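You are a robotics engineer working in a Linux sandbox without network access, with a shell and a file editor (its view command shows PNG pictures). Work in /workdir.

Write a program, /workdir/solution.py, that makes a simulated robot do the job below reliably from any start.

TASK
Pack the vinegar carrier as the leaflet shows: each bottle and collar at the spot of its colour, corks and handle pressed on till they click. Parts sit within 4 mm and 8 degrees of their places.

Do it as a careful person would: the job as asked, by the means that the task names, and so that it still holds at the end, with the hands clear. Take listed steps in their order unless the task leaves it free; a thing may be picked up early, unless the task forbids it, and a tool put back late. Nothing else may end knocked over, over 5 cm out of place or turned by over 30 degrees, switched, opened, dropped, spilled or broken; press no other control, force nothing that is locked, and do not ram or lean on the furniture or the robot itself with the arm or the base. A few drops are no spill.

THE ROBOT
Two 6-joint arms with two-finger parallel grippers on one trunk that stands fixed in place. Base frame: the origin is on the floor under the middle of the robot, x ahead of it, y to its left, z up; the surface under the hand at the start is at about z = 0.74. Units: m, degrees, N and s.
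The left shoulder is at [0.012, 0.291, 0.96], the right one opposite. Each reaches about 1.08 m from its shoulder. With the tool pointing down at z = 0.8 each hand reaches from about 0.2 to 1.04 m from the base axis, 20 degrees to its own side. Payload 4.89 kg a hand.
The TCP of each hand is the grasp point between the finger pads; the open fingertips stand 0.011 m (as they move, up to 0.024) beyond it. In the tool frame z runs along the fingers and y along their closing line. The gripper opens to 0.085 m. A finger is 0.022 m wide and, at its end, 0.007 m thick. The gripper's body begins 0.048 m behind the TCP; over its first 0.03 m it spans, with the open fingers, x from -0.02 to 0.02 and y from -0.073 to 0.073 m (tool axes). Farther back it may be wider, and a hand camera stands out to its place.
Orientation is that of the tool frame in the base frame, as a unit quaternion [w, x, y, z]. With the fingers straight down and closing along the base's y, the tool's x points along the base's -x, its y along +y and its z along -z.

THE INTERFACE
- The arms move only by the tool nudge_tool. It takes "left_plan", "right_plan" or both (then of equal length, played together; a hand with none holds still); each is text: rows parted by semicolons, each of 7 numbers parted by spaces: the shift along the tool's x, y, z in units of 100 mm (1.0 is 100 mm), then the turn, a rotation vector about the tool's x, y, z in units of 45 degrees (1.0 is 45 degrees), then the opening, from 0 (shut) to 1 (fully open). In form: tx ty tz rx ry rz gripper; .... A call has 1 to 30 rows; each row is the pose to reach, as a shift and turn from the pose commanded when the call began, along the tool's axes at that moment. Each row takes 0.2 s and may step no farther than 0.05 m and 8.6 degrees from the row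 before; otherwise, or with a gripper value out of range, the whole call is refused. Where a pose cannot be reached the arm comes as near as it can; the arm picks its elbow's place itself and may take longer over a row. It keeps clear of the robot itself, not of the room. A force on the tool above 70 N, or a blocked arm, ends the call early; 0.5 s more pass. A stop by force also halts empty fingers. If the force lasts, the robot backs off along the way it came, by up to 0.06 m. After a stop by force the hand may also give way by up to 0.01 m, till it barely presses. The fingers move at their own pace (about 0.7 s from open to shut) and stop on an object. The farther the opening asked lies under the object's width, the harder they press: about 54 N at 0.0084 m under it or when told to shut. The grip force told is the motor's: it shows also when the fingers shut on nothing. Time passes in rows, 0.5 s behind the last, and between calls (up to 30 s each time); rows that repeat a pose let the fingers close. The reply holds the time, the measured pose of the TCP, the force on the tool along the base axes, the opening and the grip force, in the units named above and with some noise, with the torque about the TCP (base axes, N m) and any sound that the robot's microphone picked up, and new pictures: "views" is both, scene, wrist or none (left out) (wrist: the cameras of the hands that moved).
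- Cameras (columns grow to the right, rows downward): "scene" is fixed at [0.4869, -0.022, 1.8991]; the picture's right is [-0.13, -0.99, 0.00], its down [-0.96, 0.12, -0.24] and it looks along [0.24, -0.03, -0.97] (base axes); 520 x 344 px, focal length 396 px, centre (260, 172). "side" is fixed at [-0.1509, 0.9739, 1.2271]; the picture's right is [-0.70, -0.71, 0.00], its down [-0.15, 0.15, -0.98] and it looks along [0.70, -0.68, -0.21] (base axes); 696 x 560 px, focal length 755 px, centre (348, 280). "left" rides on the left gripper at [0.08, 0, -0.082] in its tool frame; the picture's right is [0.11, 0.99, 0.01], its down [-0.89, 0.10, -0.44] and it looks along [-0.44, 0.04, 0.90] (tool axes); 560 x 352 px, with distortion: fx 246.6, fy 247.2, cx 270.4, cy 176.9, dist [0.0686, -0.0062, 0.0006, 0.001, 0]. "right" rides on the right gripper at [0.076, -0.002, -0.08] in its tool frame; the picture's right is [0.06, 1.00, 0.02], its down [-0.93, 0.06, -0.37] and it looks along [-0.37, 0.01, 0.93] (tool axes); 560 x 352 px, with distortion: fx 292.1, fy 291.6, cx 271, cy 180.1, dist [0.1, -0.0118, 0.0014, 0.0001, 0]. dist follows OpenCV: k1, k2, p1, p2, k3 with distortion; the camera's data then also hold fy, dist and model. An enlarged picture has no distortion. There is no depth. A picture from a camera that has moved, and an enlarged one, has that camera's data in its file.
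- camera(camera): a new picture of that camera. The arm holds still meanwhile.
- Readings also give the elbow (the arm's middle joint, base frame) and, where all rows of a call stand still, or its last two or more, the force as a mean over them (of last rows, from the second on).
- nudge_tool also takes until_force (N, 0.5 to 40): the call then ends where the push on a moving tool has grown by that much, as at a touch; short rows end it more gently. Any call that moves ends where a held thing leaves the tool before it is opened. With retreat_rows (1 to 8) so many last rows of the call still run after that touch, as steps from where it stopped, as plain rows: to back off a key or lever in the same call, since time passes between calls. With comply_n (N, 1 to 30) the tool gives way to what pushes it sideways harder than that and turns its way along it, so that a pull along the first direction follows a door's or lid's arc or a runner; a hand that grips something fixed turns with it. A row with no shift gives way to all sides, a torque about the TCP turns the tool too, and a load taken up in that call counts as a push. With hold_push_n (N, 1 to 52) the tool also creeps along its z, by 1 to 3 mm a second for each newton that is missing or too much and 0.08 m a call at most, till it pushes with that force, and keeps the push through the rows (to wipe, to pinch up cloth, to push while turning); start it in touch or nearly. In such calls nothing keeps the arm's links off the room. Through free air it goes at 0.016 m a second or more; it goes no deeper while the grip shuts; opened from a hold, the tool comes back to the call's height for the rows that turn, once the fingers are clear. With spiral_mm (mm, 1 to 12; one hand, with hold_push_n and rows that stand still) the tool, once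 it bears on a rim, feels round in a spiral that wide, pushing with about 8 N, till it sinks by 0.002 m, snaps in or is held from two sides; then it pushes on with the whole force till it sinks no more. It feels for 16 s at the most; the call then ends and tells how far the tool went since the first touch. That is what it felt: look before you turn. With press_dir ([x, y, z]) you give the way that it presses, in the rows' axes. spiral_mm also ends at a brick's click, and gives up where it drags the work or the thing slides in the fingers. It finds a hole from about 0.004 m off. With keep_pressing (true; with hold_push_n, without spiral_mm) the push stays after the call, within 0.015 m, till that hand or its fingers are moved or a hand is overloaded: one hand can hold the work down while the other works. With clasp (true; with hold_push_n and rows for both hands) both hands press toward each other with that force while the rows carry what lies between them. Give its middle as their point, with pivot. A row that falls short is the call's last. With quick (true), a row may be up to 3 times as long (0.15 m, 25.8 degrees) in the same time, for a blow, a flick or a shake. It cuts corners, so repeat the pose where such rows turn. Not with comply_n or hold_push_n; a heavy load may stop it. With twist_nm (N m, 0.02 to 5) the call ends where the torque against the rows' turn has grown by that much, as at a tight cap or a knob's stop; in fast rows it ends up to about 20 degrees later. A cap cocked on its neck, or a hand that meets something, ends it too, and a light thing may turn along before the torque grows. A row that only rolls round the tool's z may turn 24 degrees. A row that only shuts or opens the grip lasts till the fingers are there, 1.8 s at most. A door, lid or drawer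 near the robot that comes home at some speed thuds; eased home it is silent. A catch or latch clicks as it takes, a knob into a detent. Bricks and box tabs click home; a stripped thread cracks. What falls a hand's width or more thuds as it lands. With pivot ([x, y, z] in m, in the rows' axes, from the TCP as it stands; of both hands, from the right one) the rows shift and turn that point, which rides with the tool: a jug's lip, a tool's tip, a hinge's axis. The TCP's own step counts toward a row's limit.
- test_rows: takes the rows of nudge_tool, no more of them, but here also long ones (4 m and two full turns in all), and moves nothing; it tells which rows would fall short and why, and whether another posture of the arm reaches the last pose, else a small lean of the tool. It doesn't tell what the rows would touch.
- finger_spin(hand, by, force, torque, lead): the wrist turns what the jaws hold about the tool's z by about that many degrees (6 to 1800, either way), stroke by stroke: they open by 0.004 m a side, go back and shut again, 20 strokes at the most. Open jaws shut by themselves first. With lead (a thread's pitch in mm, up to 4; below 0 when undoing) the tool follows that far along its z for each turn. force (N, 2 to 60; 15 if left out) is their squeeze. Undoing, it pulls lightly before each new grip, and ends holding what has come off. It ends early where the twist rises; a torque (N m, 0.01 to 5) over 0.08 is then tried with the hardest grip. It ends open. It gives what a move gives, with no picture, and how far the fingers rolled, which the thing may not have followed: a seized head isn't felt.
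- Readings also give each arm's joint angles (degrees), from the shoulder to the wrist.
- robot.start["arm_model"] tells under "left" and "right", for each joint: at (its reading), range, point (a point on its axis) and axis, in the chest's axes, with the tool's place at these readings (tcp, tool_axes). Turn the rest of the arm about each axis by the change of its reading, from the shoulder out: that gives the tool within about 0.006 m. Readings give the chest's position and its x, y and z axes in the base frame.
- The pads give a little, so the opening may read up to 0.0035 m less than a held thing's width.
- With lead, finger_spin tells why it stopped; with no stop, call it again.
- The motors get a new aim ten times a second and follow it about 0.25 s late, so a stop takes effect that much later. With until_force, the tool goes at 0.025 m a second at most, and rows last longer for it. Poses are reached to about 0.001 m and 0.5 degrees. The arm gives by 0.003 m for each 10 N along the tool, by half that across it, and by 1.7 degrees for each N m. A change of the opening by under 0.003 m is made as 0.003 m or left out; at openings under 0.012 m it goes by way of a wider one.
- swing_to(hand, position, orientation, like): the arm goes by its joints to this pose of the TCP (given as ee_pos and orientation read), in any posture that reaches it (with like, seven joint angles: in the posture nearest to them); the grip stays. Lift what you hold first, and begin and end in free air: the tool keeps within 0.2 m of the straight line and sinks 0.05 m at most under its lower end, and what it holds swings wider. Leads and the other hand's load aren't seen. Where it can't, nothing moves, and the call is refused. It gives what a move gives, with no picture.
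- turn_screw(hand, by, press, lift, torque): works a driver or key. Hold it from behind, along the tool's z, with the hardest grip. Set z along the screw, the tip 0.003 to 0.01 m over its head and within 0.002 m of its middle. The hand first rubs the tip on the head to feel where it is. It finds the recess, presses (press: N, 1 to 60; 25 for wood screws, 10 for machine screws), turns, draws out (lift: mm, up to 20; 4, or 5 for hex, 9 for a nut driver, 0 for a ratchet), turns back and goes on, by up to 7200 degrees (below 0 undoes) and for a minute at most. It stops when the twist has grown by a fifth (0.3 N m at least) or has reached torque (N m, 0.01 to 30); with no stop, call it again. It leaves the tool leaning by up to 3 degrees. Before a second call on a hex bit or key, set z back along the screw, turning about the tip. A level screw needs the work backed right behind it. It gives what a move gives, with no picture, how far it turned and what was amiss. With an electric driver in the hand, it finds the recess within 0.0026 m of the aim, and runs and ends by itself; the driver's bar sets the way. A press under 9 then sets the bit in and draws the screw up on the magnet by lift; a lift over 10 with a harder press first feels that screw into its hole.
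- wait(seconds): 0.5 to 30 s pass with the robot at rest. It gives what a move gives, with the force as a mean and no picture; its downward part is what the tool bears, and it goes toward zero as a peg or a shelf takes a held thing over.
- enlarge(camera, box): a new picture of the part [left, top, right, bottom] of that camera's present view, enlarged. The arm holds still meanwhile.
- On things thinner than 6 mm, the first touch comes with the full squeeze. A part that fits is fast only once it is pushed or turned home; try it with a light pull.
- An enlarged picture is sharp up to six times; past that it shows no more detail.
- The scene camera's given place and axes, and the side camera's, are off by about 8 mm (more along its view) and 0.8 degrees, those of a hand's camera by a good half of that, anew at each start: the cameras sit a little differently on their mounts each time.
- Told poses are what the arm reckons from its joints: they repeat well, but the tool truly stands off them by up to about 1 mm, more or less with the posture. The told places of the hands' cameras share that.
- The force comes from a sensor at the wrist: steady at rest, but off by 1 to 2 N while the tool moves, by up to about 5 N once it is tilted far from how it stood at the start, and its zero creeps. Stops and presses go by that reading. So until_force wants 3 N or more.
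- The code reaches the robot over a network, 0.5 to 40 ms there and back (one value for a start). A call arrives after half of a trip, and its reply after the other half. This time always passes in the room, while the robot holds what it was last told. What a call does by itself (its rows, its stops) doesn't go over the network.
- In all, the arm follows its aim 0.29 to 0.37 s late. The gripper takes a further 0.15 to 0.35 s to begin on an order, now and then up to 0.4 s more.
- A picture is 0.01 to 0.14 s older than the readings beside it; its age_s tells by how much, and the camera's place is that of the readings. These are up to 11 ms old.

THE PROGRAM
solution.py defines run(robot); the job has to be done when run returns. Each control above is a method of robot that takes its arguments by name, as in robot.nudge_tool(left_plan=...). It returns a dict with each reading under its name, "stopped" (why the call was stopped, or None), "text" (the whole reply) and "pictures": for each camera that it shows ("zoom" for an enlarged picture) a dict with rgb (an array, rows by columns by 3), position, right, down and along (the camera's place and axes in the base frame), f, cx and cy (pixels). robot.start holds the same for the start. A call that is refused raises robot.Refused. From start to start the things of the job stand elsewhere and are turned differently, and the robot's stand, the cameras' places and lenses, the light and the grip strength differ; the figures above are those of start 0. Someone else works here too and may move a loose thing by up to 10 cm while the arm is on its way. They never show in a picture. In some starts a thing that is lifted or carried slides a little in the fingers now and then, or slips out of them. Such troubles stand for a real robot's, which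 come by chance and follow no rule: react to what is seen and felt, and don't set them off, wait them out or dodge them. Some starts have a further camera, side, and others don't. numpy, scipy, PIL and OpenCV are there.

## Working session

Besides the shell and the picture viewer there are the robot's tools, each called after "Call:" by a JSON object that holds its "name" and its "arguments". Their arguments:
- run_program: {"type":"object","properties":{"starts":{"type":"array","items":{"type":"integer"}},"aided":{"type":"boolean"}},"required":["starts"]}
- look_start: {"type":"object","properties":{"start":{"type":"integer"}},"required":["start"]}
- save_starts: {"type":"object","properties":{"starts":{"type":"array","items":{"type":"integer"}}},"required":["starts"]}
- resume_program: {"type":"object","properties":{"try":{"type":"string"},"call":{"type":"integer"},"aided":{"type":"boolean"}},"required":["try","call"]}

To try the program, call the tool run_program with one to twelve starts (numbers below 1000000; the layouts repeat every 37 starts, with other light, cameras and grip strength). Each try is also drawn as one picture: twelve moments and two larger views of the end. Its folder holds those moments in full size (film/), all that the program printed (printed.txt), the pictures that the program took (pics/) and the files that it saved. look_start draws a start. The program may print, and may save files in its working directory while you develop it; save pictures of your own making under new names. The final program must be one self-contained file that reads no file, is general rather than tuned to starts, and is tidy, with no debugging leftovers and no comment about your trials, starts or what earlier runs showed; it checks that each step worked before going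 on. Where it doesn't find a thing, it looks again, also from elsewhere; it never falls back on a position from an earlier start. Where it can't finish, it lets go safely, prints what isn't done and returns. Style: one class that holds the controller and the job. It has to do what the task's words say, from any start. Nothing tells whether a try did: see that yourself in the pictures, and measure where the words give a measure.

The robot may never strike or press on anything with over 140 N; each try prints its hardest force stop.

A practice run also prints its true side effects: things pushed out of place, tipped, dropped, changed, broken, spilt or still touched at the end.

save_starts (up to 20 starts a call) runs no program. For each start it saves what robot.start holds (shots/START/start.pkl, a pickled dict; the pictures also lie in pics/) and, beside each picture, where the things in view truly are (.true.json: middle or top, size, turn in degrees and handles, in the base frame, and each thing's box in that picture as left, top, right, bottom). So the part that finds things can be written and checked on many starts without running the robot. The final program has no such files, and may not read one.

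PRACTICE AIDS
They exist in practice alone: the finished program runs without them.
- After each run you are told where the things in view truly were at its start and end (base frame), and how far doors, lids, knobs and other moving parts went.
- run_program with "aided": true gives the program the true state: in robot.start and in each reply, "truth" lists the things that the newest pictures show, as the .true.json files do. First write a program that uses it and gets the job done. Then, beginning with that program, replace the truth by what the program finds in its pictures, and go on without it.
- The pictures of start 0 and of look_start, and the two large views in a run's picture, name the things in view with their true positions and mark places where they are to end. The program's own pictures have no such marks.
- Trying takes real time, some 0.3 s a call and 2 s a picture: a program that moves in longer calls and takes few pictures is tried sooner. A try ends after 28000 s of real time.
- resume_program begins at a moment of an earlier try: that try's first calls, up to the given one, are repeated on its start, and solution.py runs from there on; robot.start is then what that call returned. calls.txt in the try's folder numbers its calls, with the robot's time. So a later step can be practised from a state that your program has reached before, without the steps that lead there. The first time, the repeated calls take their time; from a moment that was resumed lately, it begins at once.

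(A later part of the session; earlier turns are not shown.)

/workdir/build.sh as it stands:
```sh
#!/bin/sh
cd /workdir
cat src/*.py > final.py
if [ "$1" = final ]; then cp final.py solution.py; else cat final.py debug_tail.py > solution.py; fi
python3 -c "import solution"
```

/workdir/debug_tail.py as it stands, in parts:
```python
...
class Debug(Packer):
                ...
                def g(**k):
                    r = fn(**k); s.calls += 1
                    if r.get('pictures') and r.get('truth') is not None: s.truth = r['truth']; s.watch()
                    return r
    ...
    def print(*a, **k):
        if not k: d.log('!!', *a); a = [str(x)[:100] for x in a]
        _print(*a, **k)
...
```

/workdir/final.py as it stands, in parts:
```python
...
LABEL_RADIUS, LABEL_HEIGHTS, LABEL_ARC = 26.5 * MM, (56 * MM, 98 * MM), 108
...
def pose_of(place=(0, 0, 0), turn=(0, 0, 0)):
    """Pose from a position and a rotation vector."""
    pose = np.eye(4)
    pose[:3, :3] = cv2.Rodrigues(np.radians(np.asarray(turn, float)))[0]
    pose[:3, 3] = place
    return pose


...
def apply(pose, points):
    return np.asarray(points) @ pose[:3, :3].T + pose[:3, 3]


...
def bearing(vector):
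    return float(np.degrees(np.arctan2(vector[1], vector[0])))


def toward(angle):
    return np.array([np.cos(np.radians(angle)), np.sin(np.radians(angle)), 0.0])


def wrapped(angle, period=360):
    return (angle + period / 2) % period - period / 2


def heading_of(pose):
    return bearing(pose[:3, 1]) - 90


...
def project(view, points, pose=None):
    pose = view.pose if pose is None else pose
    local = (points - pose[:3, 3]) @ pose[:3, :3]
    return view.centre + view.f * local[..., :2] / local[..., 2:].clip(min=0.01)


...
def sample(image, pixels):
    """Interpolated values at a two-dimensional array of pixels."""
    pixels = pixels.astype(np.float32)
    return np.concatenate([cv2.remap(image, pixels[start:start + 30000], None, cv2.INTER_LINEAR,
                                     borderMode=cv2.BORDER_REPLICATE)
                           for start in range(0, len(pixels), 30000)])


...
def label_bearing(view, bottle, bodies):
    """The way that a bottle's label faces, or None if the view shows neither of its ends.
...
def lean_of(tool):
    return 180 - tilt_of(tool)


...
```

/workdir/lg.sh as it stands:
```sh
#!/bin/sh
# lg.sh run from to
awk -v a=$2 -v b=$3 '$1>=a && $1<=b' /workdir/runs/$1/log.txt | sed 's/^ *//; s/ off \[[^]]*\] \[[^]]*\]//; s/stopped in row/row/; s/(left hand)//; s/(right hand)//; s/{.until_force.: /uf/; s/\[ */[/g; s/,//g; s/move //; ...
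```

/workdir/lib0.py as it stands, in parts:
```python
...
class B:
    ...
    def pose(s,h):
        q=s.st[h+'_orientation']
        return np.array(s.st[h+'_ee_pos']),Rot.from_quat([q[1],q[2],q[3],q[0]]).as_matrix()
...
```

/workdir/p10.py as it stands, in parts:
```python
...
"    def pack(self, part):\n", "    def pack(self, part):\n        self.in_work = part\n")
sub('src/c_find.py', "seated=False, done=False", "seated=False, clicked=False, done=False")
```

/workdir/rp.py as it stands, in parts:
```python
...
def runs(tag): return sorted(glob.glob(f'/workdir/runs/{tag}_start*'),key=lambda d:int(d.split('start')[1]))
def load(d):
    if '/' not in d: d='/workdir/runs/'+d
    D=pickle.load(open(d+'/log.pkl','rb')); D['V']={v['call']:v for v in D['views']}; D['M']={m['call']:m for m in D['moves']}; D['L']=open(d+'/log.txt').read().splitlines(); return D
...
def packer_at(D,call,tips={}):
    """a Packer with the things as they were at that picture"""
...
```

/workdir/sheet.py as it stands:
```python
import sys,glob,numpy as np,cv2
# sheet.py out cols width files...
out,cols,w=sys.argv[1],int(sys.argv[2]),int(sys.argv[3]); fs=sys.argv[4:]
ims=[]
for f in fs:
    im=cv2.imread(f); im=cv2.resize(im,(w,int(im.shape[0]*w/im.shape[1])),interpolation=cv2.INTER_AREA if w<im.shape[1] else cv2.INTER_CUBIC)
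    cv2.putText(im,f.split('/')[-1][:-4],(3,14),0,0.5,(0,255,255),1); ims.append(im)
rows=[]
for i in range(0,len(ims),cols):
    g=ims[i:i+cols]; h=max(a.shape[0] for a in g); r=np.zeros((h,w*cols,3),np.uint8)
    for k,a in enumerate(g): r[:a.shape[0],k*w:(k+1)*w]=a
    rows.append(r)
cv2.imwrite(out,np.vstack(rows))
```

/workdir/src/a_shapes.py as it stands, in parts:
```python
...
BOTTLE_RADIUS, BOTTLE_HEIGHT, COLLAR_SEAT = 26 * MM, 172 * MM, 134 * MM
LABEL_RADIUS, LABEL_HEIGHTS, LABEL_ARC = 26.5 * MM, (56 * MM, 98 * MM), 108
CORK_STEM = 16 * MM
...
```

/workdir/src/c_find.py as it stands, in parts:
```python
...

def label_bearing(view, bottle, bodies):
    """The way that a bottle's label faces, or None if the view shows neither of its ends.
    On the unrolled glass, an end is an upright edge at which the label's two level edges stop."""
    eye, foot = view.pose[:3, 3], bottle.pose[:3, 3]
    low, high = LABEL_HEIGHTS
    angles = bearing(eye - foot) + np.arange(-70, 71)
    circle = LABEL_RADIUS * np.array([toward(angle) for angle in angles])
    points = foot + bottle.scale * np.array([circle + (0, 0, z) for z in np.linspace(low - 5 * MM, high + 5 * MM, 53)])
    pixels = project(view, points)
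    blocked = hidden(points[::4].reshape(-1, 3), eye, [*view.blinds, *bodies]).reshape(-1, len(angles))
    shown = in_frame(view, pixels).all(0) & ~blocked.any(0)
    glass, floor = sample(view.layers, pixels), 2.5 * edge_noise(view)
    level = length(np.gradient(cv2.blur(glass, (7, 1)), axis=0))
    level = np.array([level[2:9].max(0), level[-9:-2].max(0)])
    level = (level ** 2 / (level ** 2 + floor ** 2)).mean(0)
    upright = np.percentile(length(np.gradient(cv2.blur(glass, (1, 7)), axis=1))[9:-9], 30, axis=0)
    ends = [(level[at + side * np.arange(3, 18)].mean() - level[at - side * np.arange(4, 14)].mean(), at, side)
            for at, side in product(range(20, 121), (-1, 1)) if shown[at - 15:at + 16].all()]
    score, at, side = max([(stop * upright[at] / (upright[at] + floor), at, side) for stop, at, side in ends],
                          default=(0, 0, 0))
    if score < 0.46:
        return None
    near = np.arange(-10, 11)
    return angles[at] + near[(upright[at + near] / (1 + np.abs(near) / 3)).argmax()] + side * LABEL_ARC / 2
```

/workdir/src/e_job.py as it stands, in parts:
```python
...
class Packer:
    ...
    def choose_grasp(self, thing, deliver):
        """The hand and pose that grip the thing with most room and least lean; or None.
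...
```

```bash
cd /workdir && python3 sheet.py v/a.jpg 2 700 runs/023_start76/m208_green_collar.jpg runs/023_start76/m166_rack.jpg runs/023_start84/m385_held_handle.jpg runs/023_start84/m381_handle.jpg; grep -h "took handle" runs/0{19,20,21,22,23}_*/log.txt | cut -c11-150
```

```text
took handle sup 0.89/0.85 sh 1.00 [-10.3  -0.2  35.8] d [ 1.4 -0.2 -1. ] raw [0. 0. 0.] 0.0 err [-0.5 -1.4  0.4] tilt 0 yaw 0.4
took handle sup 0.93/0.91 sh 0.59 [-28.4   0.   18.8] d [0.6 0.  0. ] raw [0. 0. 0.] -0.0 err [ 0.6 -0.1 -0.1] tilt 0 yaw 0.1
took handle sup 0.99/0.98 sh 0.67 [-27.1   0.5  19.9] d [0.  0.5 0.2] raw [0. 0. 0.] -0.0 err [-0.6  0.3 -0.3] tilt 0 yaw 0.6
took handle sup 0.93/0.92 sh 0.55 [-23.8   0.2  19.1] d [-0.1  0.2 -0. ] raw [0. 0. 0.] 0.0 err [-0.3  0.6 -0.4] tilt 0 yaw 0.6
took handle sup 0.96/0.94 sh 0.56 [-28.    0.5  19.3] d [ 0.6  0.5 -0.1] raw [0. 0. 0.] 0.0 err [ 0.5  0.9 -0.1] tilt 0 yaw 0.2
took handle sup 0.86/0.80 sh 0.59 [-21.3  -0.3  18.6] d [-0.1 -0.3 -0. ] raw [0. 0. 0.] -0.0 err [-0.3 -0.4  0.1] tilt 0 yaw -0.8
took handle sup 0.86/0.81 sh 0.61 [-28.3  -0.2  18.6] d [ 0.6 -0.2  0.1] raw [0. 0. 0.] 0.0 err [ 1.   0.2 -0.5] tilt 0 yaw -0.4
took handle sup 0.93/0.91 sh 0.55 [-19.9   0.   18.2] d [0.6 0.  1.1] raw [0. 0. 0.] 0.0 err [-0.8 -1.   1.1] tilt 0 yaw 0.9
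took handle sup 0.94/0.91 sh 0.49 [-31.7   0.3  20.2] d [-0.1  0.3 -0. ] raw [0. 0. 0.] -0.0 err [ 0.8 -1.5 -0.5] tilt 0 yaw 0.4
took handle sup 0.94/0.88 sh 0.64 [-26.6   0.2  19.3] d [-0.1  0.2  0.2] raw [0. 0. 0.] 0.0 err [0.3 0.3 0.6] tilt 0 yaw 0.4
took handle sup 0.93/0.92 sh 1.00 [-8.4 -0.5 33.6] d [-0.4 -0.5  0.3] raw [0. 0. 0.] -0.0 err [ 0.6  1.2 -0.3] tilt 0 yaw 0.3
took handle sup 0.98/0.98 sh 0.41 [-28.6  -0.   19.4] d [ 1.  -0.   0.2] raw [0. 0. 0.] -0.0 err [-0.4  0.9 -0.5] tilt 0 yaw 0.2
took handle sup 0.88/0.83 sh 0.47 [-31.2  -0.2  21.7] d [-0.7 -0.2  0.1] raw [0. 0. 0.] 0.0 err [ 0.2  1.4 -0.5] tilt 0 yaw -0.1
took handle sup 0.89/0.85 sh 0.63 [-30.8  -0.3  19.4] d [-1.8 -0.3  0.2] raw [0. 0. 0.] 0.0 err [-0.   0.3  0.3] tilt 0 yaw -0.5
took handle sup 0.95/0.94 sh 0.63 [-30.1  -0.2  19. ] d [-0.4 -0.2 -0.2] raw [0. 0. 0.] -0.0 err [-0.6  0.9  0.3] tilt 0 yaw 0.5
took handle sup 0.91/0.88 sh 0.60 [-20.8  -0.3  22.4] d [ 0.3 -0.4  0.1] raw [0. 0. 0.] 0.0 err [ 0.1 -0.6  0.6] tilt 0 yaw 0.1
took handle sup 0.90/0.89 sh 0.60 [-21.3  -0.1  22. ] d [ 0.  -0.1 -0.1] raw [0. 0. 0.] 0.0 err [-0.3 -0.8  0.6] tilt 0 yaw -0.1
took handle sup 0.97/0.96 sh 0.58 [-25.2   0.1  18.2] d [1.  0.1 0. ] raw [0. 0. 0.] -0.0 err [ 0.4 -0.9 -0.1] tilt 0 yaw 0.1
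took handle sup 0.93/0.91 sh 0.73 [-17.8   0.2  24.7] d [0.4 0.2 0. ] raw [0. 0. 0.] 0.0 err [-0.5 -0.6  0. ] tilt 0 yaw 0.3
took handle sup 0.92/0.84 sh 0.73 [-17.8   0.1  20.1] d [0.6 0.1 0.3] raw [0. 0. 0.] 0.0 err [ 0.6  1.1 -0.4] tilt 0 yaw -0.3
 took handle sup 0.86/0.82 sh 0.56 [-23.2   0.   19.2] d [0.9 0.  0. ] raw [0. 0. 0.] -0.0 err [ 0.1 -1.8 -0.3] tilt 0 yaw 0.1
took handle sup 0.87/0.72 sh 0.52 [-25.1  -0.3  18.7] d [ 0.  -0.3 -0.2] raw [0. 0. 0.] 0.0 err [-0.2  0.9 -1. ] tilt 0 yaw 0.4
took handle sup 0.94/0.92 sh 0.62 [-20.6  -0.2  19.1] d [ 1.6 -0.1  0.2] raw [0. 0. 0.] 0.0 err [-0.5  1.5 -0.3] tilt 0 yaw -0.1
took handle sup 0.95/0.94 sh 0.59 [-25.3  -0.2  19.4] d [ 0.8 -0.1 -0. ] raw [0. 0. 0.] -0.0 err [ 0.8 -0.4 -0.1] tilt 0 yaw 0.4
 took handle sup 0.88/0.83 sh 0.56 [-22.3   0.3  19. ] d [ 0.4  0.3 -0. ] raw [0. 0. 0.] 0.0 err [-0.6 -1.1  0.1] tilt 0 yaw -0.0
 took handle sup 0.90/0.79 sh 0.55 [-25.3   0.1  18.7] d [0.5 0.1 0.1] raw [0. 0. 0.] -0.0 err [ 0.1 -0.1  0.9] tilt 0 yaw -0.3
took handle sup 0.98/0.98 sh 0.51 [-27.7   0.2  19.3] d [0.9 0.2 0.2] raw [0. 0. 0.] 0.0 err [-0.2  0.9 -0.2] tilt 0 yaw 0.0
took handle sup 0.92/0.90 sh 0.58 [-31.7  -0.4  19.5] d [ 0.1 -0.4  0.2] raw [0. 0. 0.] 0.0 err [ 1.2 -1.1 -0. ] tilt 0 yaw 0.3
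took handle sup 0.89/0.85 sh 0.62 [-27.4   0.5  18.9] d [ 0.3  0.5 -0. ] raw [0. 0. 0.] 0.0 err [ 0.1 -0.7 -0. ] tilt 0 yaw 0.1
took handle sup 0.95/0.93 sh 0.63 [-26.9  -0.   18.9] d [ 0.4 -0.  -0. ] raw [0. 0. 0.] 0.0 err [ 0.  -0.  -0.6] tilt 0 yaw -0.1
took handle sup 0.94/0.92 sh 0.53 [-22.7  -0.   18.6] d [ 0.7 -0.1 -0.2] raw [0. 0. 0.] -0.0 err [-0.6 -1.   0.5] tilt 0 yaw -0.1
took handle sup 0.96/0.94 sh 0.64 [-30.5  -0.4  19.5] d [-0.8 -0.4  0. ] raw [0. 0. 0.] -0.0 err [-0.7  1.6  0. ] tilt 0 yaw 0.3
took handle sup 0.96/0.95 sh 0.63 [-24.9  -0.2  19.6] d [-0.5 -0.2  0.3] raw [0. 0. 0.] 0.0 err [-0.3  1.  -1. ] tilt 0 yaw 0.1
took handle sup 0.94/0.92 sh 0.57 [-24.2  -0.2  19.9] d [ 0.5 -0.2  0.1] raw [0. 0. 0.] -0.0 err [0.8 0.1 0.3] tilt 0 yaw -0.6
took handle sup 0.93/0.90 sh 1.00 [-15.1  -0.1  39.5] d [-2.3 -0.1  2.3] raw [0. 0. 0.] -0.0 err [0.2 3.4 0.4] tilt 0 yaw 0.1
took handle sup 1.00/1.00 sh 0.72 [-25.2   0.1  19.2] d [ 0.1  0.1 -0.1] raw [0. 0. 0.] -0.0 err [ 0.8 -0.   0.4] tilt 0 yaw -0.4
took handle sup 0.84/0.78 sh 0.56 [-26.6  -0.2  19.1] d [ 0.6 -0.2  0.1] raw [0. 0. 0.] -0.0 err [ 0.2 -0.3  0.6] tilt 0 yaw 0.5
took handle sup 0.92/0.91 sh 0.71 [-18.9  -0.2  21.5] d [-1.4 -0.2  0.3] raw [0. 0. 0.] -0.0 err [0.3 0.6 0.2] tilt 0 yaw -0.2
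```

View /workdir/v/a.jpg

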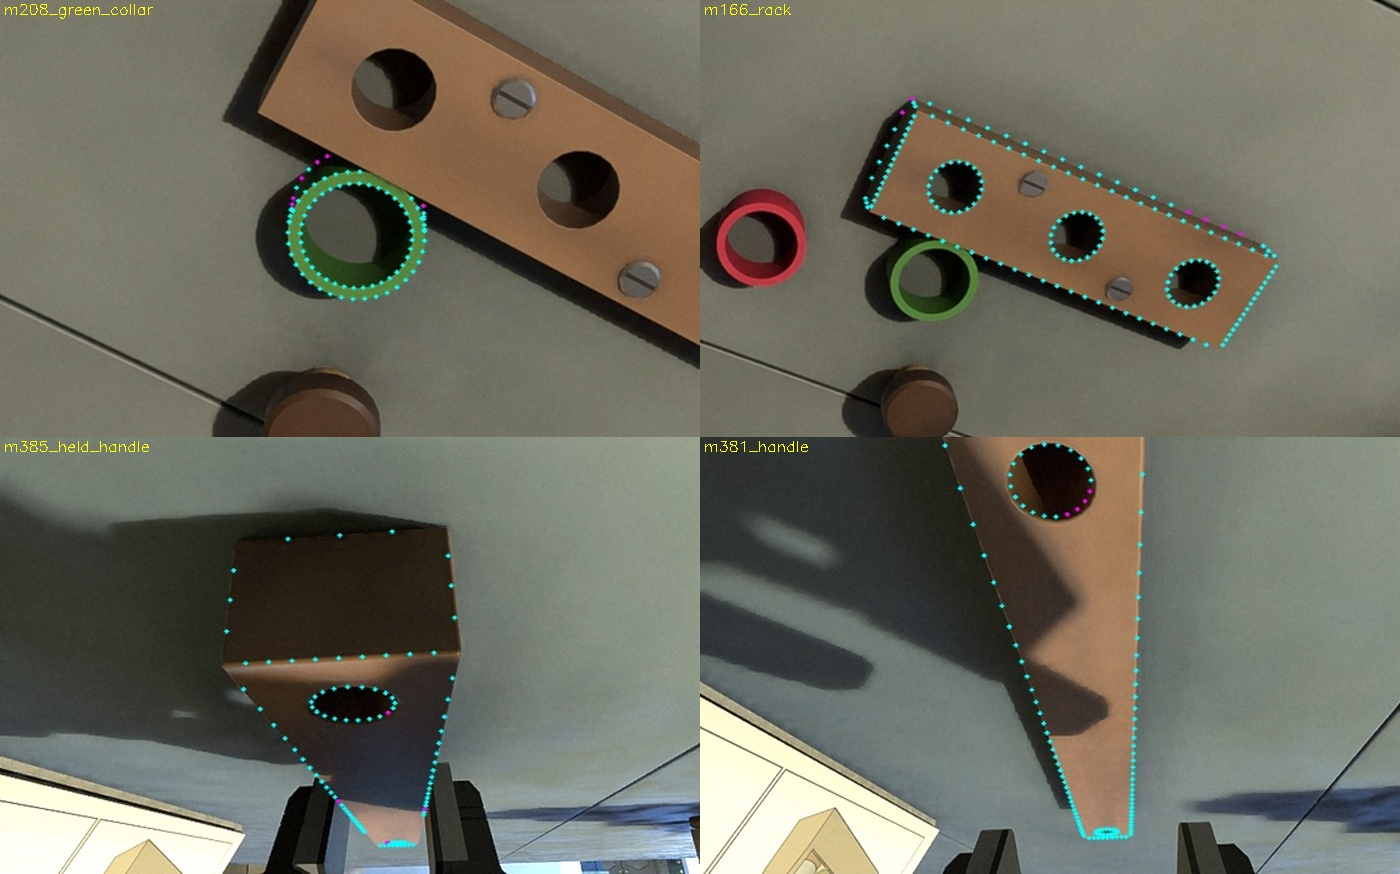

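```bash
cd /workdir && for f in $(grep -l "left the tool" runs/*/log.txt); do echo $f; grep -B2 "move.*left the tool" $f | grep -v '^--' | sed -e 's/off \[[^]]*\] \[[^]]*\]//' | cut -c1-170; done; echo; for d in runs/0{19,23}_*; do echo -n "$(basename $d): "; grep -B1 "took.*bottle" $d/log.txt | grep -o "op [0-9.]*/0.0 g [0-9.]*" | head -2 | tr '\n' ' '; echo; done
```

```text
runs/010_start4/log.txt
 93 137.9   move l 9 [631.9 436.8 908. ]  F [-0.2, 0.1, -0.3] op 39.9/40.2 g 0 {'until_force': 6}   
 94 139.8   move l 3 [631.9 436.8 908.1]  F [-0.1, -0.3, -0.1] op 24.1/0.0 g 79    
 95 141.5   move l 30 [668.9 374.2 953.3]  F [0.4, -0.1, -0.1] op 0.0/0.0 g 59   stopped in row 6 (left hand): the held thing left the tool 
runs/011_start1/log.txt
168 238.7   move r 1 [ 820.1 -191.9  790.6]  F [0.2, 1.0, 0.4] op 47.9/48.3 g 0    
169 240.3   move r 5 [ 820.3 -191.8  772.5]  F [-0.1, 0.4, 0.3] op 47.9/48.3 g 0 {'until_force': 6}   
170 242.4   move r 3 [ 820.3 -191.7  772.8]  F [-0.1, 0.3, 0.1] op 31.5/30.7 g 7   stopped in row 3 (right hand): the held thing left the tool 
runs/011_start10/log.txt
152 224.4   move r 3 [ 864.9 -252.7  759.4]  F [-0.2, 0.2, 0.2] op 31.0/30.2 g 1    
153 226.2   move r 3 [ 864.9 -252.7  759.4]  F [0.0, 0.3, 0.2] op 36.0/35.8 g 0    
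154 228.1   move r 3 [ 864.8 -252.8  758.8]  F [0.1, 0.3, -0.1] op 29.2/29.4 g 0  crack stopped in row 3 (right hand): the held thing left the tool 
runs/011_start11/log.txt
412 579.5   move r 3 [ 572.6 -107.   762.8]  F [0.2, 0.0, 0.1] op 29.6/28.8 g 2    
413 581.1   move r 3 [ 572.6 -106.9  762.8]  F [0.2, 0.1, 0.1] op 35.1/35.2 g 0    
414 582.9   move r 3 [ 572.6 -106.9  762.3]  F [-0.3, -0.8, 0.5] op 28.4/28.0 g 0  crack stopped in row 3 (right hand): the held thing left the tool 
runs/011_start12/log.txt
113 172.4   move r 1 [ 744.5 -290.3  782.6]  F [0.1, -0.2, 1.5] op 51.2/50.8 g 0    
114 174.0   move r 5 [ 744.6 -290.5  763.1]  F [-0.4, -0.1, 0.3] op 51.2/50.8 g 0 {'until_force': 6}   
115 176.0   move r 3 [ 744.7 -290.5  763.4]  F [0.0, 0.0, 0.3] op 33.2/33.2 g 0  crack stopped in row 3 (right hand): the held thing left the tool 
runs/011_start2/log.txt
125 190.8   move r 3 [ 624.4 -306.6  775.3]  F [0.3, -0.3, 0.5] op 31.6/30.9 g 1    
126 192.5   move r 3 [ 624.4 -306.6  775.3]  F [0.3, -0.3, 0.4] op 36.4/36.5 g 0    
127 194.5   move r 3 [ 624.4 -306.6  775.6]  F [0.4, -0.2, 0.2] op 30.4/30.1 g 0   stopped in row 3 (right hand): the held thing left the tool 
runs/011_start4/log.txt
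 56  83.4   move l 9 [784.1 284.  908.3]  F [0.2, -0.3, 0.8] op 40.3/40.2 g 0 {'until_force': 6}   
 57  85.3   move l 3 [784.1 283.9 908.4]  F [0.0, -1.0, 0.9] op 24.1/0.0 g 79    
 58  87.0   move l 18 [788.5 220.4 953.3]  F [0.3, 0.2, 0.3] op 0.0/0.0 g 54   stopped in row 5 (left hand): the held thing left the tool 
runs/018_start10/log.txt
 52  67.3   move l 3 [766.6  87.3 918.6]  F [-0.7, -0.9, 0.9] op 11.5/0.0 g 44    
 53  67.3 took carrier sup 0.93/0.90 sh 0.81 [ -2.2 -92.7  80.7] d [-0.9  0.1 -0. ] raw [0. 0. 0.] -0.0 err [-0.5 -0.  -0.1] tilt 0 yaw -0.4
 54  69.4   move l 7 [657.4 114.3 968.9]  F [0.1, -0.2, 0.2] op 0.0/0.0 g 31   stopped in row 7 (left hand): the held thing left the tool 
452 561.8   move r 6 [ 706.6   61.7 1032.1]  F [-0.4, 0.8, -0.5] op 23.8/0.0 g 44    
453 563.2   move r 4 [707.7  61.  985.3]  F [-0.2, 1.1, 0.2] op 16.9/0.0 g 11    
454 563.7   move r 1 [707.8  60.8 985.3]  F [-0.1, 0.3, 0.3] op 0.0/0.0 g 35   stopped in row 1 (right hand): the held thing left the tool 
runs/021_start52/log.txt
 81 115.1   move l 3 [638.2 242.4 895.9]  F [0.6, -0.7, 0.0] op 23.2/0.0 g 21.8    
 82 115.1 took yellow bottle sup 0.94/0.92 sh 0.92 [ 0.3  0.4 77.4] d [0.5 0.3 0.1] raw [0. 0. 0.] 0.0 err [ 0.4  0.6 -0.5] tilt 0
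 83 116.8   move l 6 [637.6 242.4 926.7]  F [1.0, -0.5, -0.2] op 0.0/0.0 g 17.6   stopped in row 6 (left hand): the held thing left the tool 
runs/021_start54/log.txt
444 633.3 grip cork sup 0.79/0.64 sh 1.00 [-3.7  0.2 14.9] d [0. 0. 0.] raw [-0.4 -0.2  1. ] 0.4 err [ 0.2 -0.6  0.2] tilt 180
445 634.2   move r 1 [ 627.4 -196.9  806.2]  F [-3.1, 3.9, 1.9] op 29.6/0.0 g 68.5    
446 635.4   move r 12 [ 627.5 -196.9  792.2]  F [-3.4, 4.1, 2.5] op 0.0/0.0 g 54.8 {'until_force': 4}  stopped in row 4 (right hand): the held thing left the tool 
499 725.4 took cork sup 0.68/0.57 sh 1.00 [-3.4  0.2 22. ] d [ 0.6  0.2 -0.7] raw [0. 0. 0.] -0.0 err [-5.  -0.5  1.1] tilt 67
500 726.7   move r 3 [ 616.4 -199.3  824.1]  F [1.2, -1.8, -1.1] op 29.6/0.0 g 68.6    
501 728.4   move r 6 [ 615.8 -199.2 1039.7]  F [0.7, -2.4, -1.4] op 0.0/0.0 g 45.9  thud stopped in row 6 (right hand): the held thing left the tool 
runs/022_start54/log.txt
590 846.7 took cork sup 0.51/0.47 sh 0.95 [-3.3  0.4 15.1] d [0.2 0.4 0.2] raw [0. 0. 0.] -0.0 err [-0.2 -0.5  0.1] tilt 180
591 848.0   move r 2 [ 614.2 -197.2  816.9]  F [1.1, -2.1, 2.4] op 29.6/0.0 g 68.5    
592 849.6   move r 6 [ 614.5 -197.   994.7]  F [1.4, -2.0, 2.2] op 0.0/0.0 g 49.0  thud stopped in row 5 (right hand): the held thing left the tool 
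runs/022_start74/log.txt
208 283.2   move l 3 [738.5  54.7 915. ]  F [-0.3, -0.3, -0.4] op 25.5/0.0 g 26.6    
209 283.2 took red bottle sup 0.83/0.76 sh 0.96 [ 0.3 -0.1 85.5] d [-0.3 -0.3 -0. ] raw [0. 0. 0.] -0.0 err [ 0.6 -0.1  0.5] tilt 0
210 284.7   move l 26 [697.   33.5 962.9]  F [-0.3, 0.3, -0.7] op 0.0/0.0 g 20.8   stopped in row 5 (left hand): the held thing left the tool 
runs/023_start77/log.txt
113 159.6   move l 3 [774.  161.5 923.1]  F [0.1, -1.5, 0.7] op 26.5/0.0 g 86.8    
114 159.6 took yellow bottle sup 0.87/0.81 sh 0.96 [-0.3 -0.2 87.4] d [-0.5 -0.   0.1] raw [0. 0. 0.] 0.0 err [ 0.2 -0.6  0.7] tilt 0
115 161.1   move l 15 [754.3 116.7 971.4]  F [0.1, -0.3, -0.2] op 0.0/0.0 g 61.4   stopped in row 5 (left hand): the held thing left the tool 
131 187.7   move l 3 [771.9 163.5 923. ]  F [0.2, -1.0, 0.3] op 26.5/0.0 g 86.6    
132 187.7 took yellow bottle sup 0.86/0.83 sh 0.97 [-0.1  0.4 87.3] d [-0.6  0.3 -0. ] raw [0. 0. 0.] -0.0 err [0.1 0.6 0.7] tilt 0
133 189.4   move l 20 [752.8 105.4 970.6]  F [0.5, 0.2, 0.3] op 0.0/0.0 g 69.3   stopped in row 5 (left hand): the held thing left the tool 
193 266.5   move l 3 [691.9 456.  922.6]  F [0.1, -0.9, 0.7] op 26.5/0.0 g 86.6    
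194 266.5 took green bottle sup 0.93/0.93 sh 0.96 [-0.2 -0.5 86.9] d [-0.1 -0.4 -0. ] raw [0. 0. 0.] 0.0 err [-0.6 -0.2  0.7] tilt 0
195 268.1   move l 24 [662.2 406.1 970.3]  F [0.5, 0.2, 0.0] op 0.0/0.0 g 67.9   stopped in row 5 (left hand): the held thing left the tool 

019_start10: op 24.1/0.0 g 43.8 op 24.1/0.0 g 43.8 
019_start17: op 24.9/0.0 g 55.7 op 24.9/0.0 g 55.3 
019_start19: op 23.2/0.0 g 43.7 op 23.2/0.0 g 44.3 
019_start39: op 24.4/0.0 g 27.4 op 24.4/0.0 g 27.0 
019_start40: op 26.3/0.0 g 27.2 op 26.3/0.0 g 27.8 
019_start41: op 24.1/0.0 g 69.4 op 24.1/0.0 g 69.4 
019_start42: op 24.4/0.0 g 44.8 op 24.4/0.0 g 44.5 
019_start43: op 25.9/0.0 g 61.0 op 25.9/0.0 g 61.2 
019_start44: op 26.5/0.0 g 22.1 op 26.5/0.0 g 21.9 
019_start45: op 26.7/0.0 g 74.7 op 26.7/0.0 g 74.3 
019_start46: op 24.1/0.0 g 61.8 op 24.1/0.0 g 61.4 
019_start47: op 23.9/0.0 g 89.8 op 23.9/0.0 g 90.1 
023_start75: op 24.5/0.0 g 25.6 op 24.5/0.0 g 26.1 
023_start76: op 24.4/0.0 g 63.7 op 24.4/0.0 g 63.2 
023_start77: op 26.5/0.0 g 87.0 op 26.5/0.0 g 86.8 
023_start78: op 24.0/0.0 g 88.7 op 24.0/0.0 g 88.5 
023_start79: op 24.4/0.0 g 37.8 op 24.4/0.0 g 37.7 
023_start80: op 25.9/0.0 g 30.9 op 25.9/0.0 g 30.8 
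023_start81: op 26.5/0.0 g 53.9 op 26.5/0.0 g 53.8 
023_start82: op 26.9/0.0 g 87.2 op 26.9/0.0 g 86.2 
023_start83: op 24.1/0.0 g 92.7 op 24.1/0.0 g 92.3 
023_start84: op 24.0/0.0 g 22.6 op 24.0/0.0 g 23.2 
023_start85: op 23.5/0.0 g 34.0 op 23.5/0.0 g 34.4 
023_start93: op 23.0/0.0 g 67.7 op 23.0/0.0 g 67.8 
```

```bash
cd /workdir && cat > u3.py <<'E'
exec(open('rp.py').read())
N={'red bottle': 'rasp', 'green bottle': 'tarr', 'yellow bottle': 'honey'}
for d in runs('023'):
    D=load(d)
    for name in N:
        lab=[l for l in D['L'] if f'label {name} True' in l][-1]; tk=[l for l in D['L'] if f'took {name}' in l]
        c0=int(lab.split()[0]); c1=[int(l.split()[0]) for l in tk if int(l.split()[0])>c0][0]
        o=[]
        for v in D['views']:
            if c0<=v['call']<=c1+14:
                t=[x for x in v['truth'] if N[name] in x['name']]; p=[x for x in v['things'] if x[0]==name][0][1]
                if t and v['call']>c0: o.append('%s%d'%('T' if v['call']==c1 else '',round(wrapped(heading_of(p)-t[0]['yaw']+90))))
        T=D['views'][-1]['truth']; C=[x for x in T if 'carrier' in x['name']]; t=[x for x in T if N[name] in x['name']]
        print(d[-2:],name,'read',lab.split()[-1],'|',*o,'| end',round(wrapped(t[0]['yaw']-C[0]['yaw'])) if t and C else None,'lean %.0f'%lean_of(D['V'][c1]['tool']))
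E
python3 u3.py; cat > u4.py <<'E'
exec(open('rp.py').read())
D=load('023_start78'); c=[int(l.split()[0]) for l in D['L'] if '== pack cork' in l][0]
c=min(k for k in D['V'] if k>=c)
P=packer_at(D,c); print(P.carrier.pose[:3,3],heading_of(P.carrier.pose))
for t in P.things:
    if not t.seated and t.kind not in('carrier','leaflet'): t.known=False; t.pose=None
t=P.corks[0]; t.known=True
for y in np.arange(0.11,-0.111,-0.02):
    row=''
    for x in np.arange(-0.18,0.181,0.02):
        if abs(x)<0.118 and abs(y)<0.049: row+='  #'; continue
        t.pose=pose_of(apply(P.carrier.pose,(x,y,0))); ch=P.choose_grasp(t,False)
        row+='  X' if ch is None else '%3.0f'%lean_of(ch[1])
    print(row)
E
time python3 u4.py
```

```text
75 red bottle read -2 | -2 T-2 -3 -3 -3 -3 | end 2 lean 5
75 green bottle read -2 | -2 T-2 -2 -2 -92 -92 | end 1 lean 0
75 yellow bottle read 0 | 0 T0 0 0 -90 -90 | end 0 lean 10
76 red bottle read 0 | 0 T0 4 4 -86 -86 | end -4 lean 0
76 green bottle read -1 | -1 T-1 -1 -1 -91 -91 | end 1 lean 0
76 yellow bottle read -2 | -2 T-2 -2 -2 -91 -91 | end 1 lean 0
77 red bottle read 0 | 0 T0 0 0 91 91 | end -1 lean 0
77 green bottle read -2 | -2 T-2 -2 -2 88 | end 2 lean 0
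77 yellow bottle read 1 | 1 T1 1 1 90 90 | end 0 lean 0
78 red bottle read -2 | -2 T-2 -1 -1 -91 -91 | end 1 lean 0
78 green bottle read -2 | -2 T-2 -2 -2 -92 -92 | end 2 lean 0
78 yellow bottle read -1 | -1 T-1 -1 -1 -91 -91 | end 1 lean 0
79 red bottle read 1 | 1 T1 1 1 92 92 | end -2 lean 10
79 green bottle read -2 | -2 T-2 -2 -2 87 87 | end 3 lean 0
79 yellow bottle read 3 | 3 T3 3 2 2 2 2 2 | end -2 lean 0
80 red bottle read -2 | -2 T-2 -1 -1 -92 -92 | end 2 lean 0
80 green bottle read 1 | 1 T1 1 1 -90 -90 | end 0 lean 0
80 yellow bottle read 4 | 4 T4 4 4 -86 -86 | end -4 lean 0
81 red bottle read -2 | -2 T-2 -2 -2 88 88 | end 2 lean 0
81 green bottle read -2 | -2 T-2 -6 -6 84 84 | end 6 lean 0
81 yellow bottle read 1 | 1 T1 1 1 92 92 | end -2 lean 0
82 red bottle read -1 | -1 T-1 -1 -1 -91 -91 | end 1 lean 0
82 green bottle read -3 | -3 T-3 -7 -7 -97 -97 | end 7 lean 0
82 yellow bottle read -1 | -1 T-1 -1 -1 -91 -91 | end 1 lean 5
83 red bottle read -4 | -4 T-4 -4 -4 -4 -4 | end 7 lean 20
83 green bottle read 3 | 3 T3 2 2 -88 -88 | end -1 lean 0
83 yellow bottle read -1 | -1 T-1 -2 -2 -92 -92 | end 2 lean 0
84 red bottle read 2 | 2 T2 1 1 -89 -89 | end -1 lean 5
84 green bottle read 1 | 1 T1 2 2 -89 -89 | end -1 lean 0
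84 yellow bottle read -2 | -2 T-2 -1 -1 -92 -92 | end 2 lean 0
85 red bottle read -2 | -2 T-2 -2 -2 -92 -92 | end 2 lean 0
85 green bottle read 2 | 2 T2 5 5 -85 -85 | end -5 lean 0
85 yellow bottle read -2 | -2 T-2 -2 -2 -92 -92 | end 2 lean 0
93 red bottle read -3 | -3 T-3 -3 -3 87 87 | end 2 lean 10
93 green bottle read -3 | -3 T-3 -2 -2 87 87 | end 3 lean 0
93 yellow bottle read 4 | 4 T4 5 5 95 95 | end -5 lean 0
[0.7  0.08 0.74] -254.32367403472983
  0  0  0  0  0  0  0  0  0  0  0  0  0  0  0  0  0  0  0
  0  0  0  0  0  0  0  0  0  0  0  0  0  0  0  0  0  0  0
  0  0  0  0 15 15 10 10 10 10 10 10 10 10 15  0  0  0  0
  0  0  5 20 26 20 15 15 15 15 15 15 15 20 26 20  5  0  0
  0  0 10 26  #  #  #  #  #  #  #  #  #  #  # 26  5  0  0
  0  0 15 26  #  #  #  #  #  #  #  #  #  #  # 26 15  5  0
  0  5 15 26  #  #  #  #  #  #  #  #  #  #  # 26 15  5  0
  0  0  5 26  #  #  #  #  #  #  #  #  #  #  # 26 10  0  0
  0  0  5 20 26 20 15 15 15 15 15 15 15 20 26 20  0  0  0
  0  0  0  0 10 10 10 10 10 10 10 10 10 10 10  0  0  0  0
  0  0  0  0  0  0  0  0  0  0  0  0  0  0  0  0  0  0  0
  0  0  0  0  0  0  0  0  0  0  0  0  0  0  0  0  0  0  0
real	0m25.844s
user	0m25.969s
sys	0m0.064s
```

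```bash
cd /workdir && cat lab_data.py lab.py
```

```text
from rp import *
import sys
S=[]
for tag in sys.argv[1:]:
  for d in runs(tag):
    D=load(d)
    for name,key in(('red','rasp'),('green','tarr'),('yellow','honey')):
      for l in D['L']:
        m=re.search(r'^ *(\d+).*measure (left|right) %s bottle True sup (\S+) sh (\S+) \[([^]]*)\]'%name,l)
        if m:
            v=D['V'][int(m[1])]; p=np.array(m[5].split(),float)*MM; s=v['things'][1][2]
            if p[2]>v['table']+.004 or v['tool'][2,3]<v['table']+.28: continue
            x=[x for x in v['truth'] if key in x['name']]
            if not x or length(np.array(x[0]['centre'][:2])-p[:2])>.005: continue
            x=x[0]; w=view_of(v); T=things_of(v); t=[t for t in T if t.name==name+' bottle'][0]; t.pose=pose_of(p); t.scale=s
            S.append((d[-11:]+'/'+m[1],w,t,bodies_of([o for o in T if o.known and o is not t]),x['yaw']-90))
pickle.dump(S,open('/tmp/lab.pkl','wb')); print(len(S))
from rp import *
S=pickle.load(open('/tmp/lab.pkl','rb'))
out=[]
for n,w,t,b,y in S:
    a=label_bearing(w,t,b); rel=wrapped(y-bearing(w.pose[:3,3]-t.pose[:3,3]))
    if a is not None: out.append((abs(round(rel)),round(wrapped(a-y)*np.sign(rel))))
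out.sort()
print(len(S),len(out),' '.join('%d(%d)'%(e,r) for r,e in out))
```

```bash
cd /workdir && python3 lab_data.py 019 023 && cat > lab2.py <<'E'
from rp import *
S=pickle.load(open('/tmp/lab.pkl','rb'))
out=[];ims=[]
for n,w,t,b,y in S:
    a=label_bearing(w,t,b); eye,foot=w.pose[:3,3],t.pose[:3,3]; rel=wrapped(y-bearing(eye-foot))
    if a is not None:
        out.append((abs(round(rel)),round(wrapped(a-y)*np.sign(rel)),int(np.sign(rel))))
        end=y-np.sign(rel)*54
        angles=end+np.sign(rel)*np.arange(-25,25.1,.25)
        circle = LABEL_RADIUS * np.array([toward(angle) for angle in angles])
        points = foot + t.scale * np.array([circle + (0, 0, z) for z in np.linspace(0.105,0.05, 110)])
        im=(sample(w.rgb,project(w,points))*1.3).clip(0,255).astype(np.uint8)
        im[:8,100]=(0,255,255); im[-8:,int(100+4*out[-1][1])]=(255,0,255)
        cv2.putText(im,'%d %d'%out[-1][:2],(2,10),0,.4,(255,255,255)); ims.append((out[-1],im))
out.sort()
print(len(S),len(out),' '.join('%d(%d%s)'%(e,r,'+-'[s<0]) for r,e,s in out)); e=np.array([o[1] for o in out]); print(e.mean(),e.std())
ims=[i for _,i in sorted(ims,key=lambda x:x[0])][:64]
cv2.imwrite('v/a.jpg',np.vstack([np.hstack(ims[i:i+8]) for i in range(0,len(ims)//8*8,8)])[...,::-1])
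E
python3 lab2.py
```

```text
175Traceback (most recent call last):
  File "/workdir/lab2.py", line 13, in <module>
    im[:8,100]=(0,255,255); im[-8:,int(100+4*out[-1][1])]=(255,0,255)
                            ~~^^^^^^^^^^^^^^^^^^^^^^^^^^^
IndexError: index -492 is out of bounds for axis 1 with size 201
```

```bash
cd /workdir && sed -i 's/int(100+4\*out\[-1\]\[1\])/int(np.clip(100+4*out[-1][1],0,200))/; s/        end=y-/        if abs(out[-1][1])>5: print(n,t.name,out[-1])\n        end=y-/' lab2.py && python3 lab2.py
```

```text
019_start10/104 red bottle (110, -6, -1)
023_start77/62 red bottle (144, -148, 1)
023_start77/96 yellow bottle (75, -9, 1)
023_start77/123 yellow bottle (75, -6, 1)
175 107 1(3-) 1(3-) -2(12-) -2(13-) -2(13+) -2(13+) -1(13-) -1(13+) -2(15+) -2(16-) -2(16+) -2(20-) -1(22+) -1(24+) -3(26+) -2(26+) -2(29+) -1(29+) -2(31+) -2(32-) -2(35+) -1(35+) -3(36+) -1(37-) -2(40-) -1(40+) -3(41+) -2(41+) -2(41+) -2(45+) 0(45-) -2(46+) -2(46+) -1(46+) 0(46-) -3(47+) -2(47+) -2(47+) -1(48+) -2(49+) -1(49+) -2(55+) -1(59+) -2(60+) -2(60+) 0(61+) -3(62+) -2(64+) -1(64-) -2(65+) -1(65+) -2(66-) -2(68-) -1(68-) -2(69-) -2(69-) -1(70+) -1(71-) -3(72+) -2(72+) -3(73+) -3(74-) -2(74+) -9(75+) -6(75+) -1(75-) -1(75-) -5(76+) -2(76-) -2(76+) -2(78+) -2(78+) -1(78-) -3(79-) -2(79+) -2(79+) -2(79+) -2(79+) -2(80-) -2(82-) -2(87+) -2(88-) -2(89-) -3(90+) -2(90-) -2(90+) -3(92+) -3(92+) -3(93+) -3(94+) -2(94+) -2(95+) -3(96+) -3(97+) -2(97+) -3(100+) -4(101-) -3(102+) -2(102+) -3(104-) -4(107+) -3(107-) -3(107-) -4(108-) -4(108-) -6(110-) -148(144+)
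-3.5046728971962615 14.092732820533698
```

View /workdir/v/a.jpg

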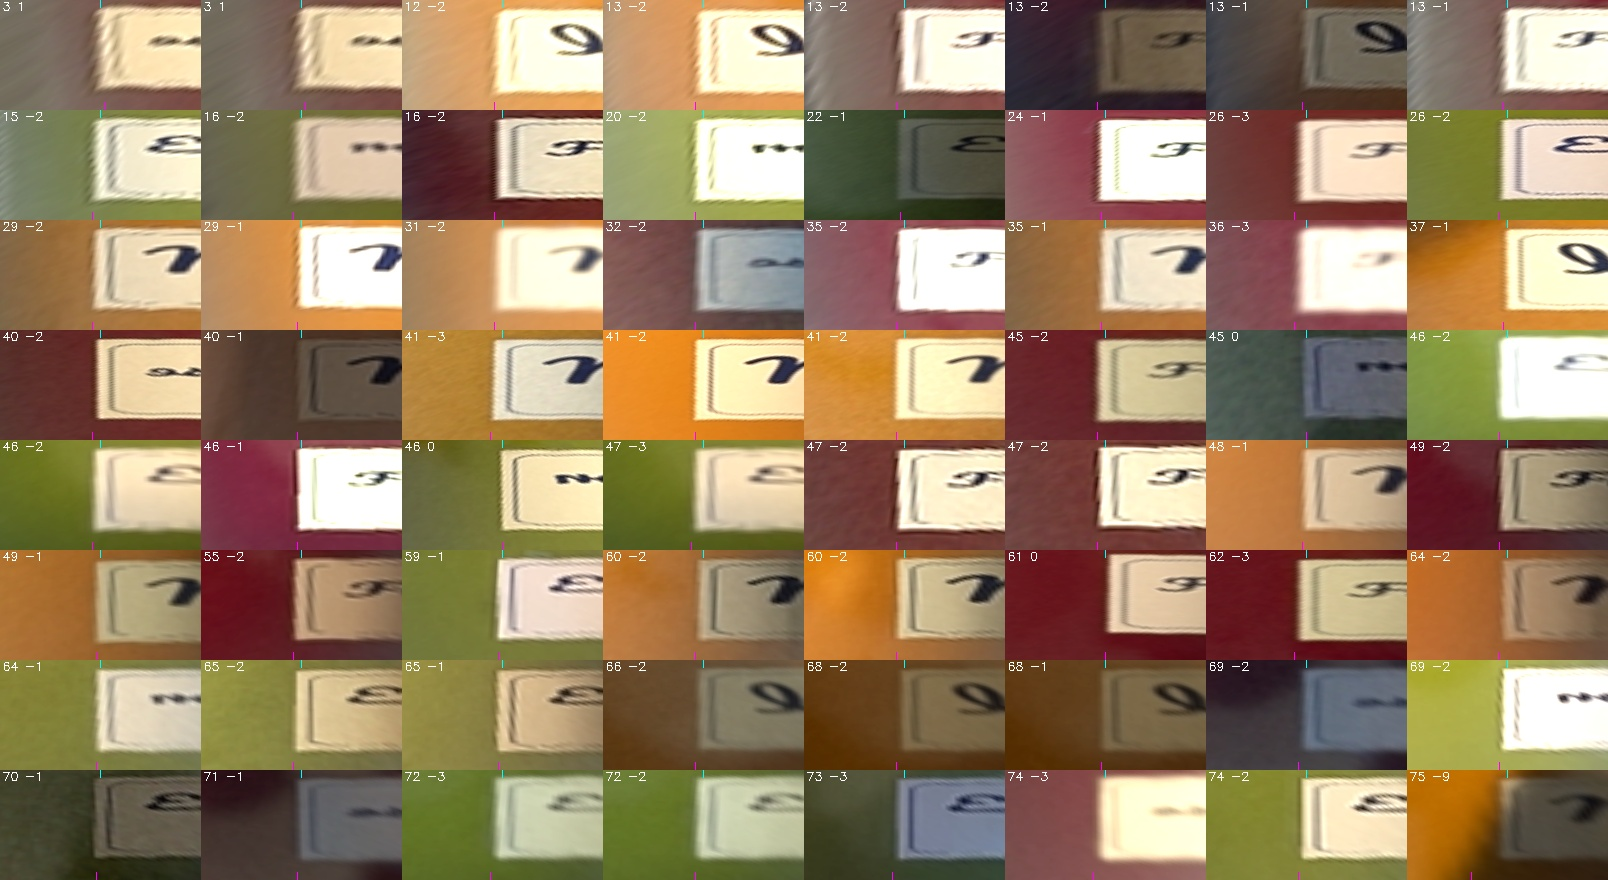

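```bash
cd /workdir && ./lg.sh 023_start77 53 72 | grep -v "^[0-9]* l " | cut -c1-150
```

```text
53 calib right sup 0.86 scale 1.0607 [-4.3 -3.5 -7.3] [-0.1 -0.1 0.2] table 0.7445 [0. 0. 0.6] [0.5 -28.3 4.5] -1 ('red' 'green' 'yellow') err [0.4 -1
53 == pack red bottle
54 r 20 [363.4 -343.2 1110.8] F [0.5 0.4 -0.1] op 84.8/85.0 g 0.1 
55 r 4 [320.9 -420.1 1120.4] F [0.5 0.4 -0.1] op 84.8/85.0 g 0.0 
57 M left red bottle True sup 0.92/0.91 sh 1.00 [617.1 210.1 744.5] d [-2.2 -2.2] err [0.1 0.1 0.7] tilt 0
59 M left yellow bottle True sup 0.76/0.71 sh 0.80 [772.7 161.3 744.5] d [-5.5 -0.1] err [-1.3 0.3 0.7] tilt 0
60 label red bottle False 
62 M left red bottle True sup 0.80/0.74 sh 1.00 [617.4 210.1 744.5] d [0.3 0.1] err [0.4 0.1 0.7] tilt 0
64 M left cork True sup 0.82/0.74 sh 1.00 [677.1 -21.8 744.5] d [-0.7 3.7] err [0.1 -0.8 0.4] tilt 0
65 label red bottle False 
67 M left red bottle True sup 0.83/0.81 sh 0.97 [617.3 210.3 744.5] d [-0.2 0.2] err [0.3 0.3 0.7] tilt 0
69 label red bottle False 
72 M left red bottle True sup 0.79/0.74 sh 1.00 [616.9 210.4 744.5] d [-0.4 0.1] err [-0.1 0.4 0.7] tilt 0
```

```bash
cd /workdir && sed -i 's/(56 \* MM, 98 \* MM), 108/(56 * MM, 98 * MM), 112/' src/a_shapes.py && ./build.sh && cat > lab3.py <<'E'
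from rp import *
src=open('src/c_find.py').read(); src=src[src.index('def label_bearing'):]
src=src.replace("    if score < 0.46:","    DBG.update(locals())\n    if score < 0.3:"); DBG={}; exec(src)
S=pickle.load(open('/tmp/lab.pkl','rb'))
out=[];ims=[]
for n,w,t,b,y in S:
    a=label_bearing(w,t,b)
    if a is not None:
        at,side=DBG['at'],DBG['side']; rgb=sample(w.rgb,DBG['pixels']); pale=rgb.min(2).astype(float)
        ins=np.median(pale[9:-9,at+side*np.arange(3,18)]); outs=np.median(pale[9:-9,at-side*np.arange(4,14)]); ab=np.median(pale[[0,1,-2,-1]][:,at+side*np.arange(3,18)])
        e=round(wrapped(a-y)); out.append((round(DBG['score'],2),e,round((ins+5)/(outs+5),2),round((ins+5)/(ab+5),2)))
        if abs(e)>3:
            im=cv2.resize((rgb[::-1]*1.3).clip(0,255).astype(np.uint8),None,fx=3,fy=3); im[:10,at*3]=(0,255,255); cv2.putText(im,str(out[-1]),(2,150),0,.45,(255,255,255)); ims.append(im)
out.sort()
print([tuple(map(float,o)) for o in out if abs(o[1])>3]); g=np.array([o for o in out if abs(o[1])<=3]); print(len(g),np.sort(g[:,0])[:20],np.sort(g[:,2])[:20],np.sort(g[:,3])[:20])
while len(ims)%3: ims.append(0*ims[0])
cv2.imwrite('v/a.jpg',np.vstack([np.hstack(ims[i:i+3]) for i in range(0,len(ims),3)])[...,::-1])
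E
python3 lab3.py
```

```text
[(0.3199999928474426, 133.0, 1.55, 2.04), (0.3400000035762787, -5.0, 1.79, 2.34), (0.41999998688697815, -62.0, 0.46, 0.66), (0.41999998688697815, -9.0, 7.67, 3.07), (0.4699999988079071, -150.0, 0.93, 0.65), (0.4699999988079071, -7.0, 8.17, 3.77), (0.49000000953674316, 4.0, 1.73, 1.31), (0.5299999713897705, -4.0, 8.67, 3.47)]
112 [0.32 0.38 0.39 0.42 0.42 0.44 0.44 0.45 0.45 0.46 0.47 0.5  0.54 0.55 0.55 0.55 0.57 0.57 0.58 0.58] [0.87 1.03 1.05 1.14 1.31 1.32 1.33 1.34 1.35 1.37 1.38 1.4  1.43 1.48 1.53 1.59 1.65 1.65 1.72 1.73] [1.09 1.11 1.17 1.17 1.2  1.21 1.24 1.27 1.3  1.33 1.35 1.36 1.38 1.4  1.45 1.46 1.51 1.53 1.59 1.78]
```

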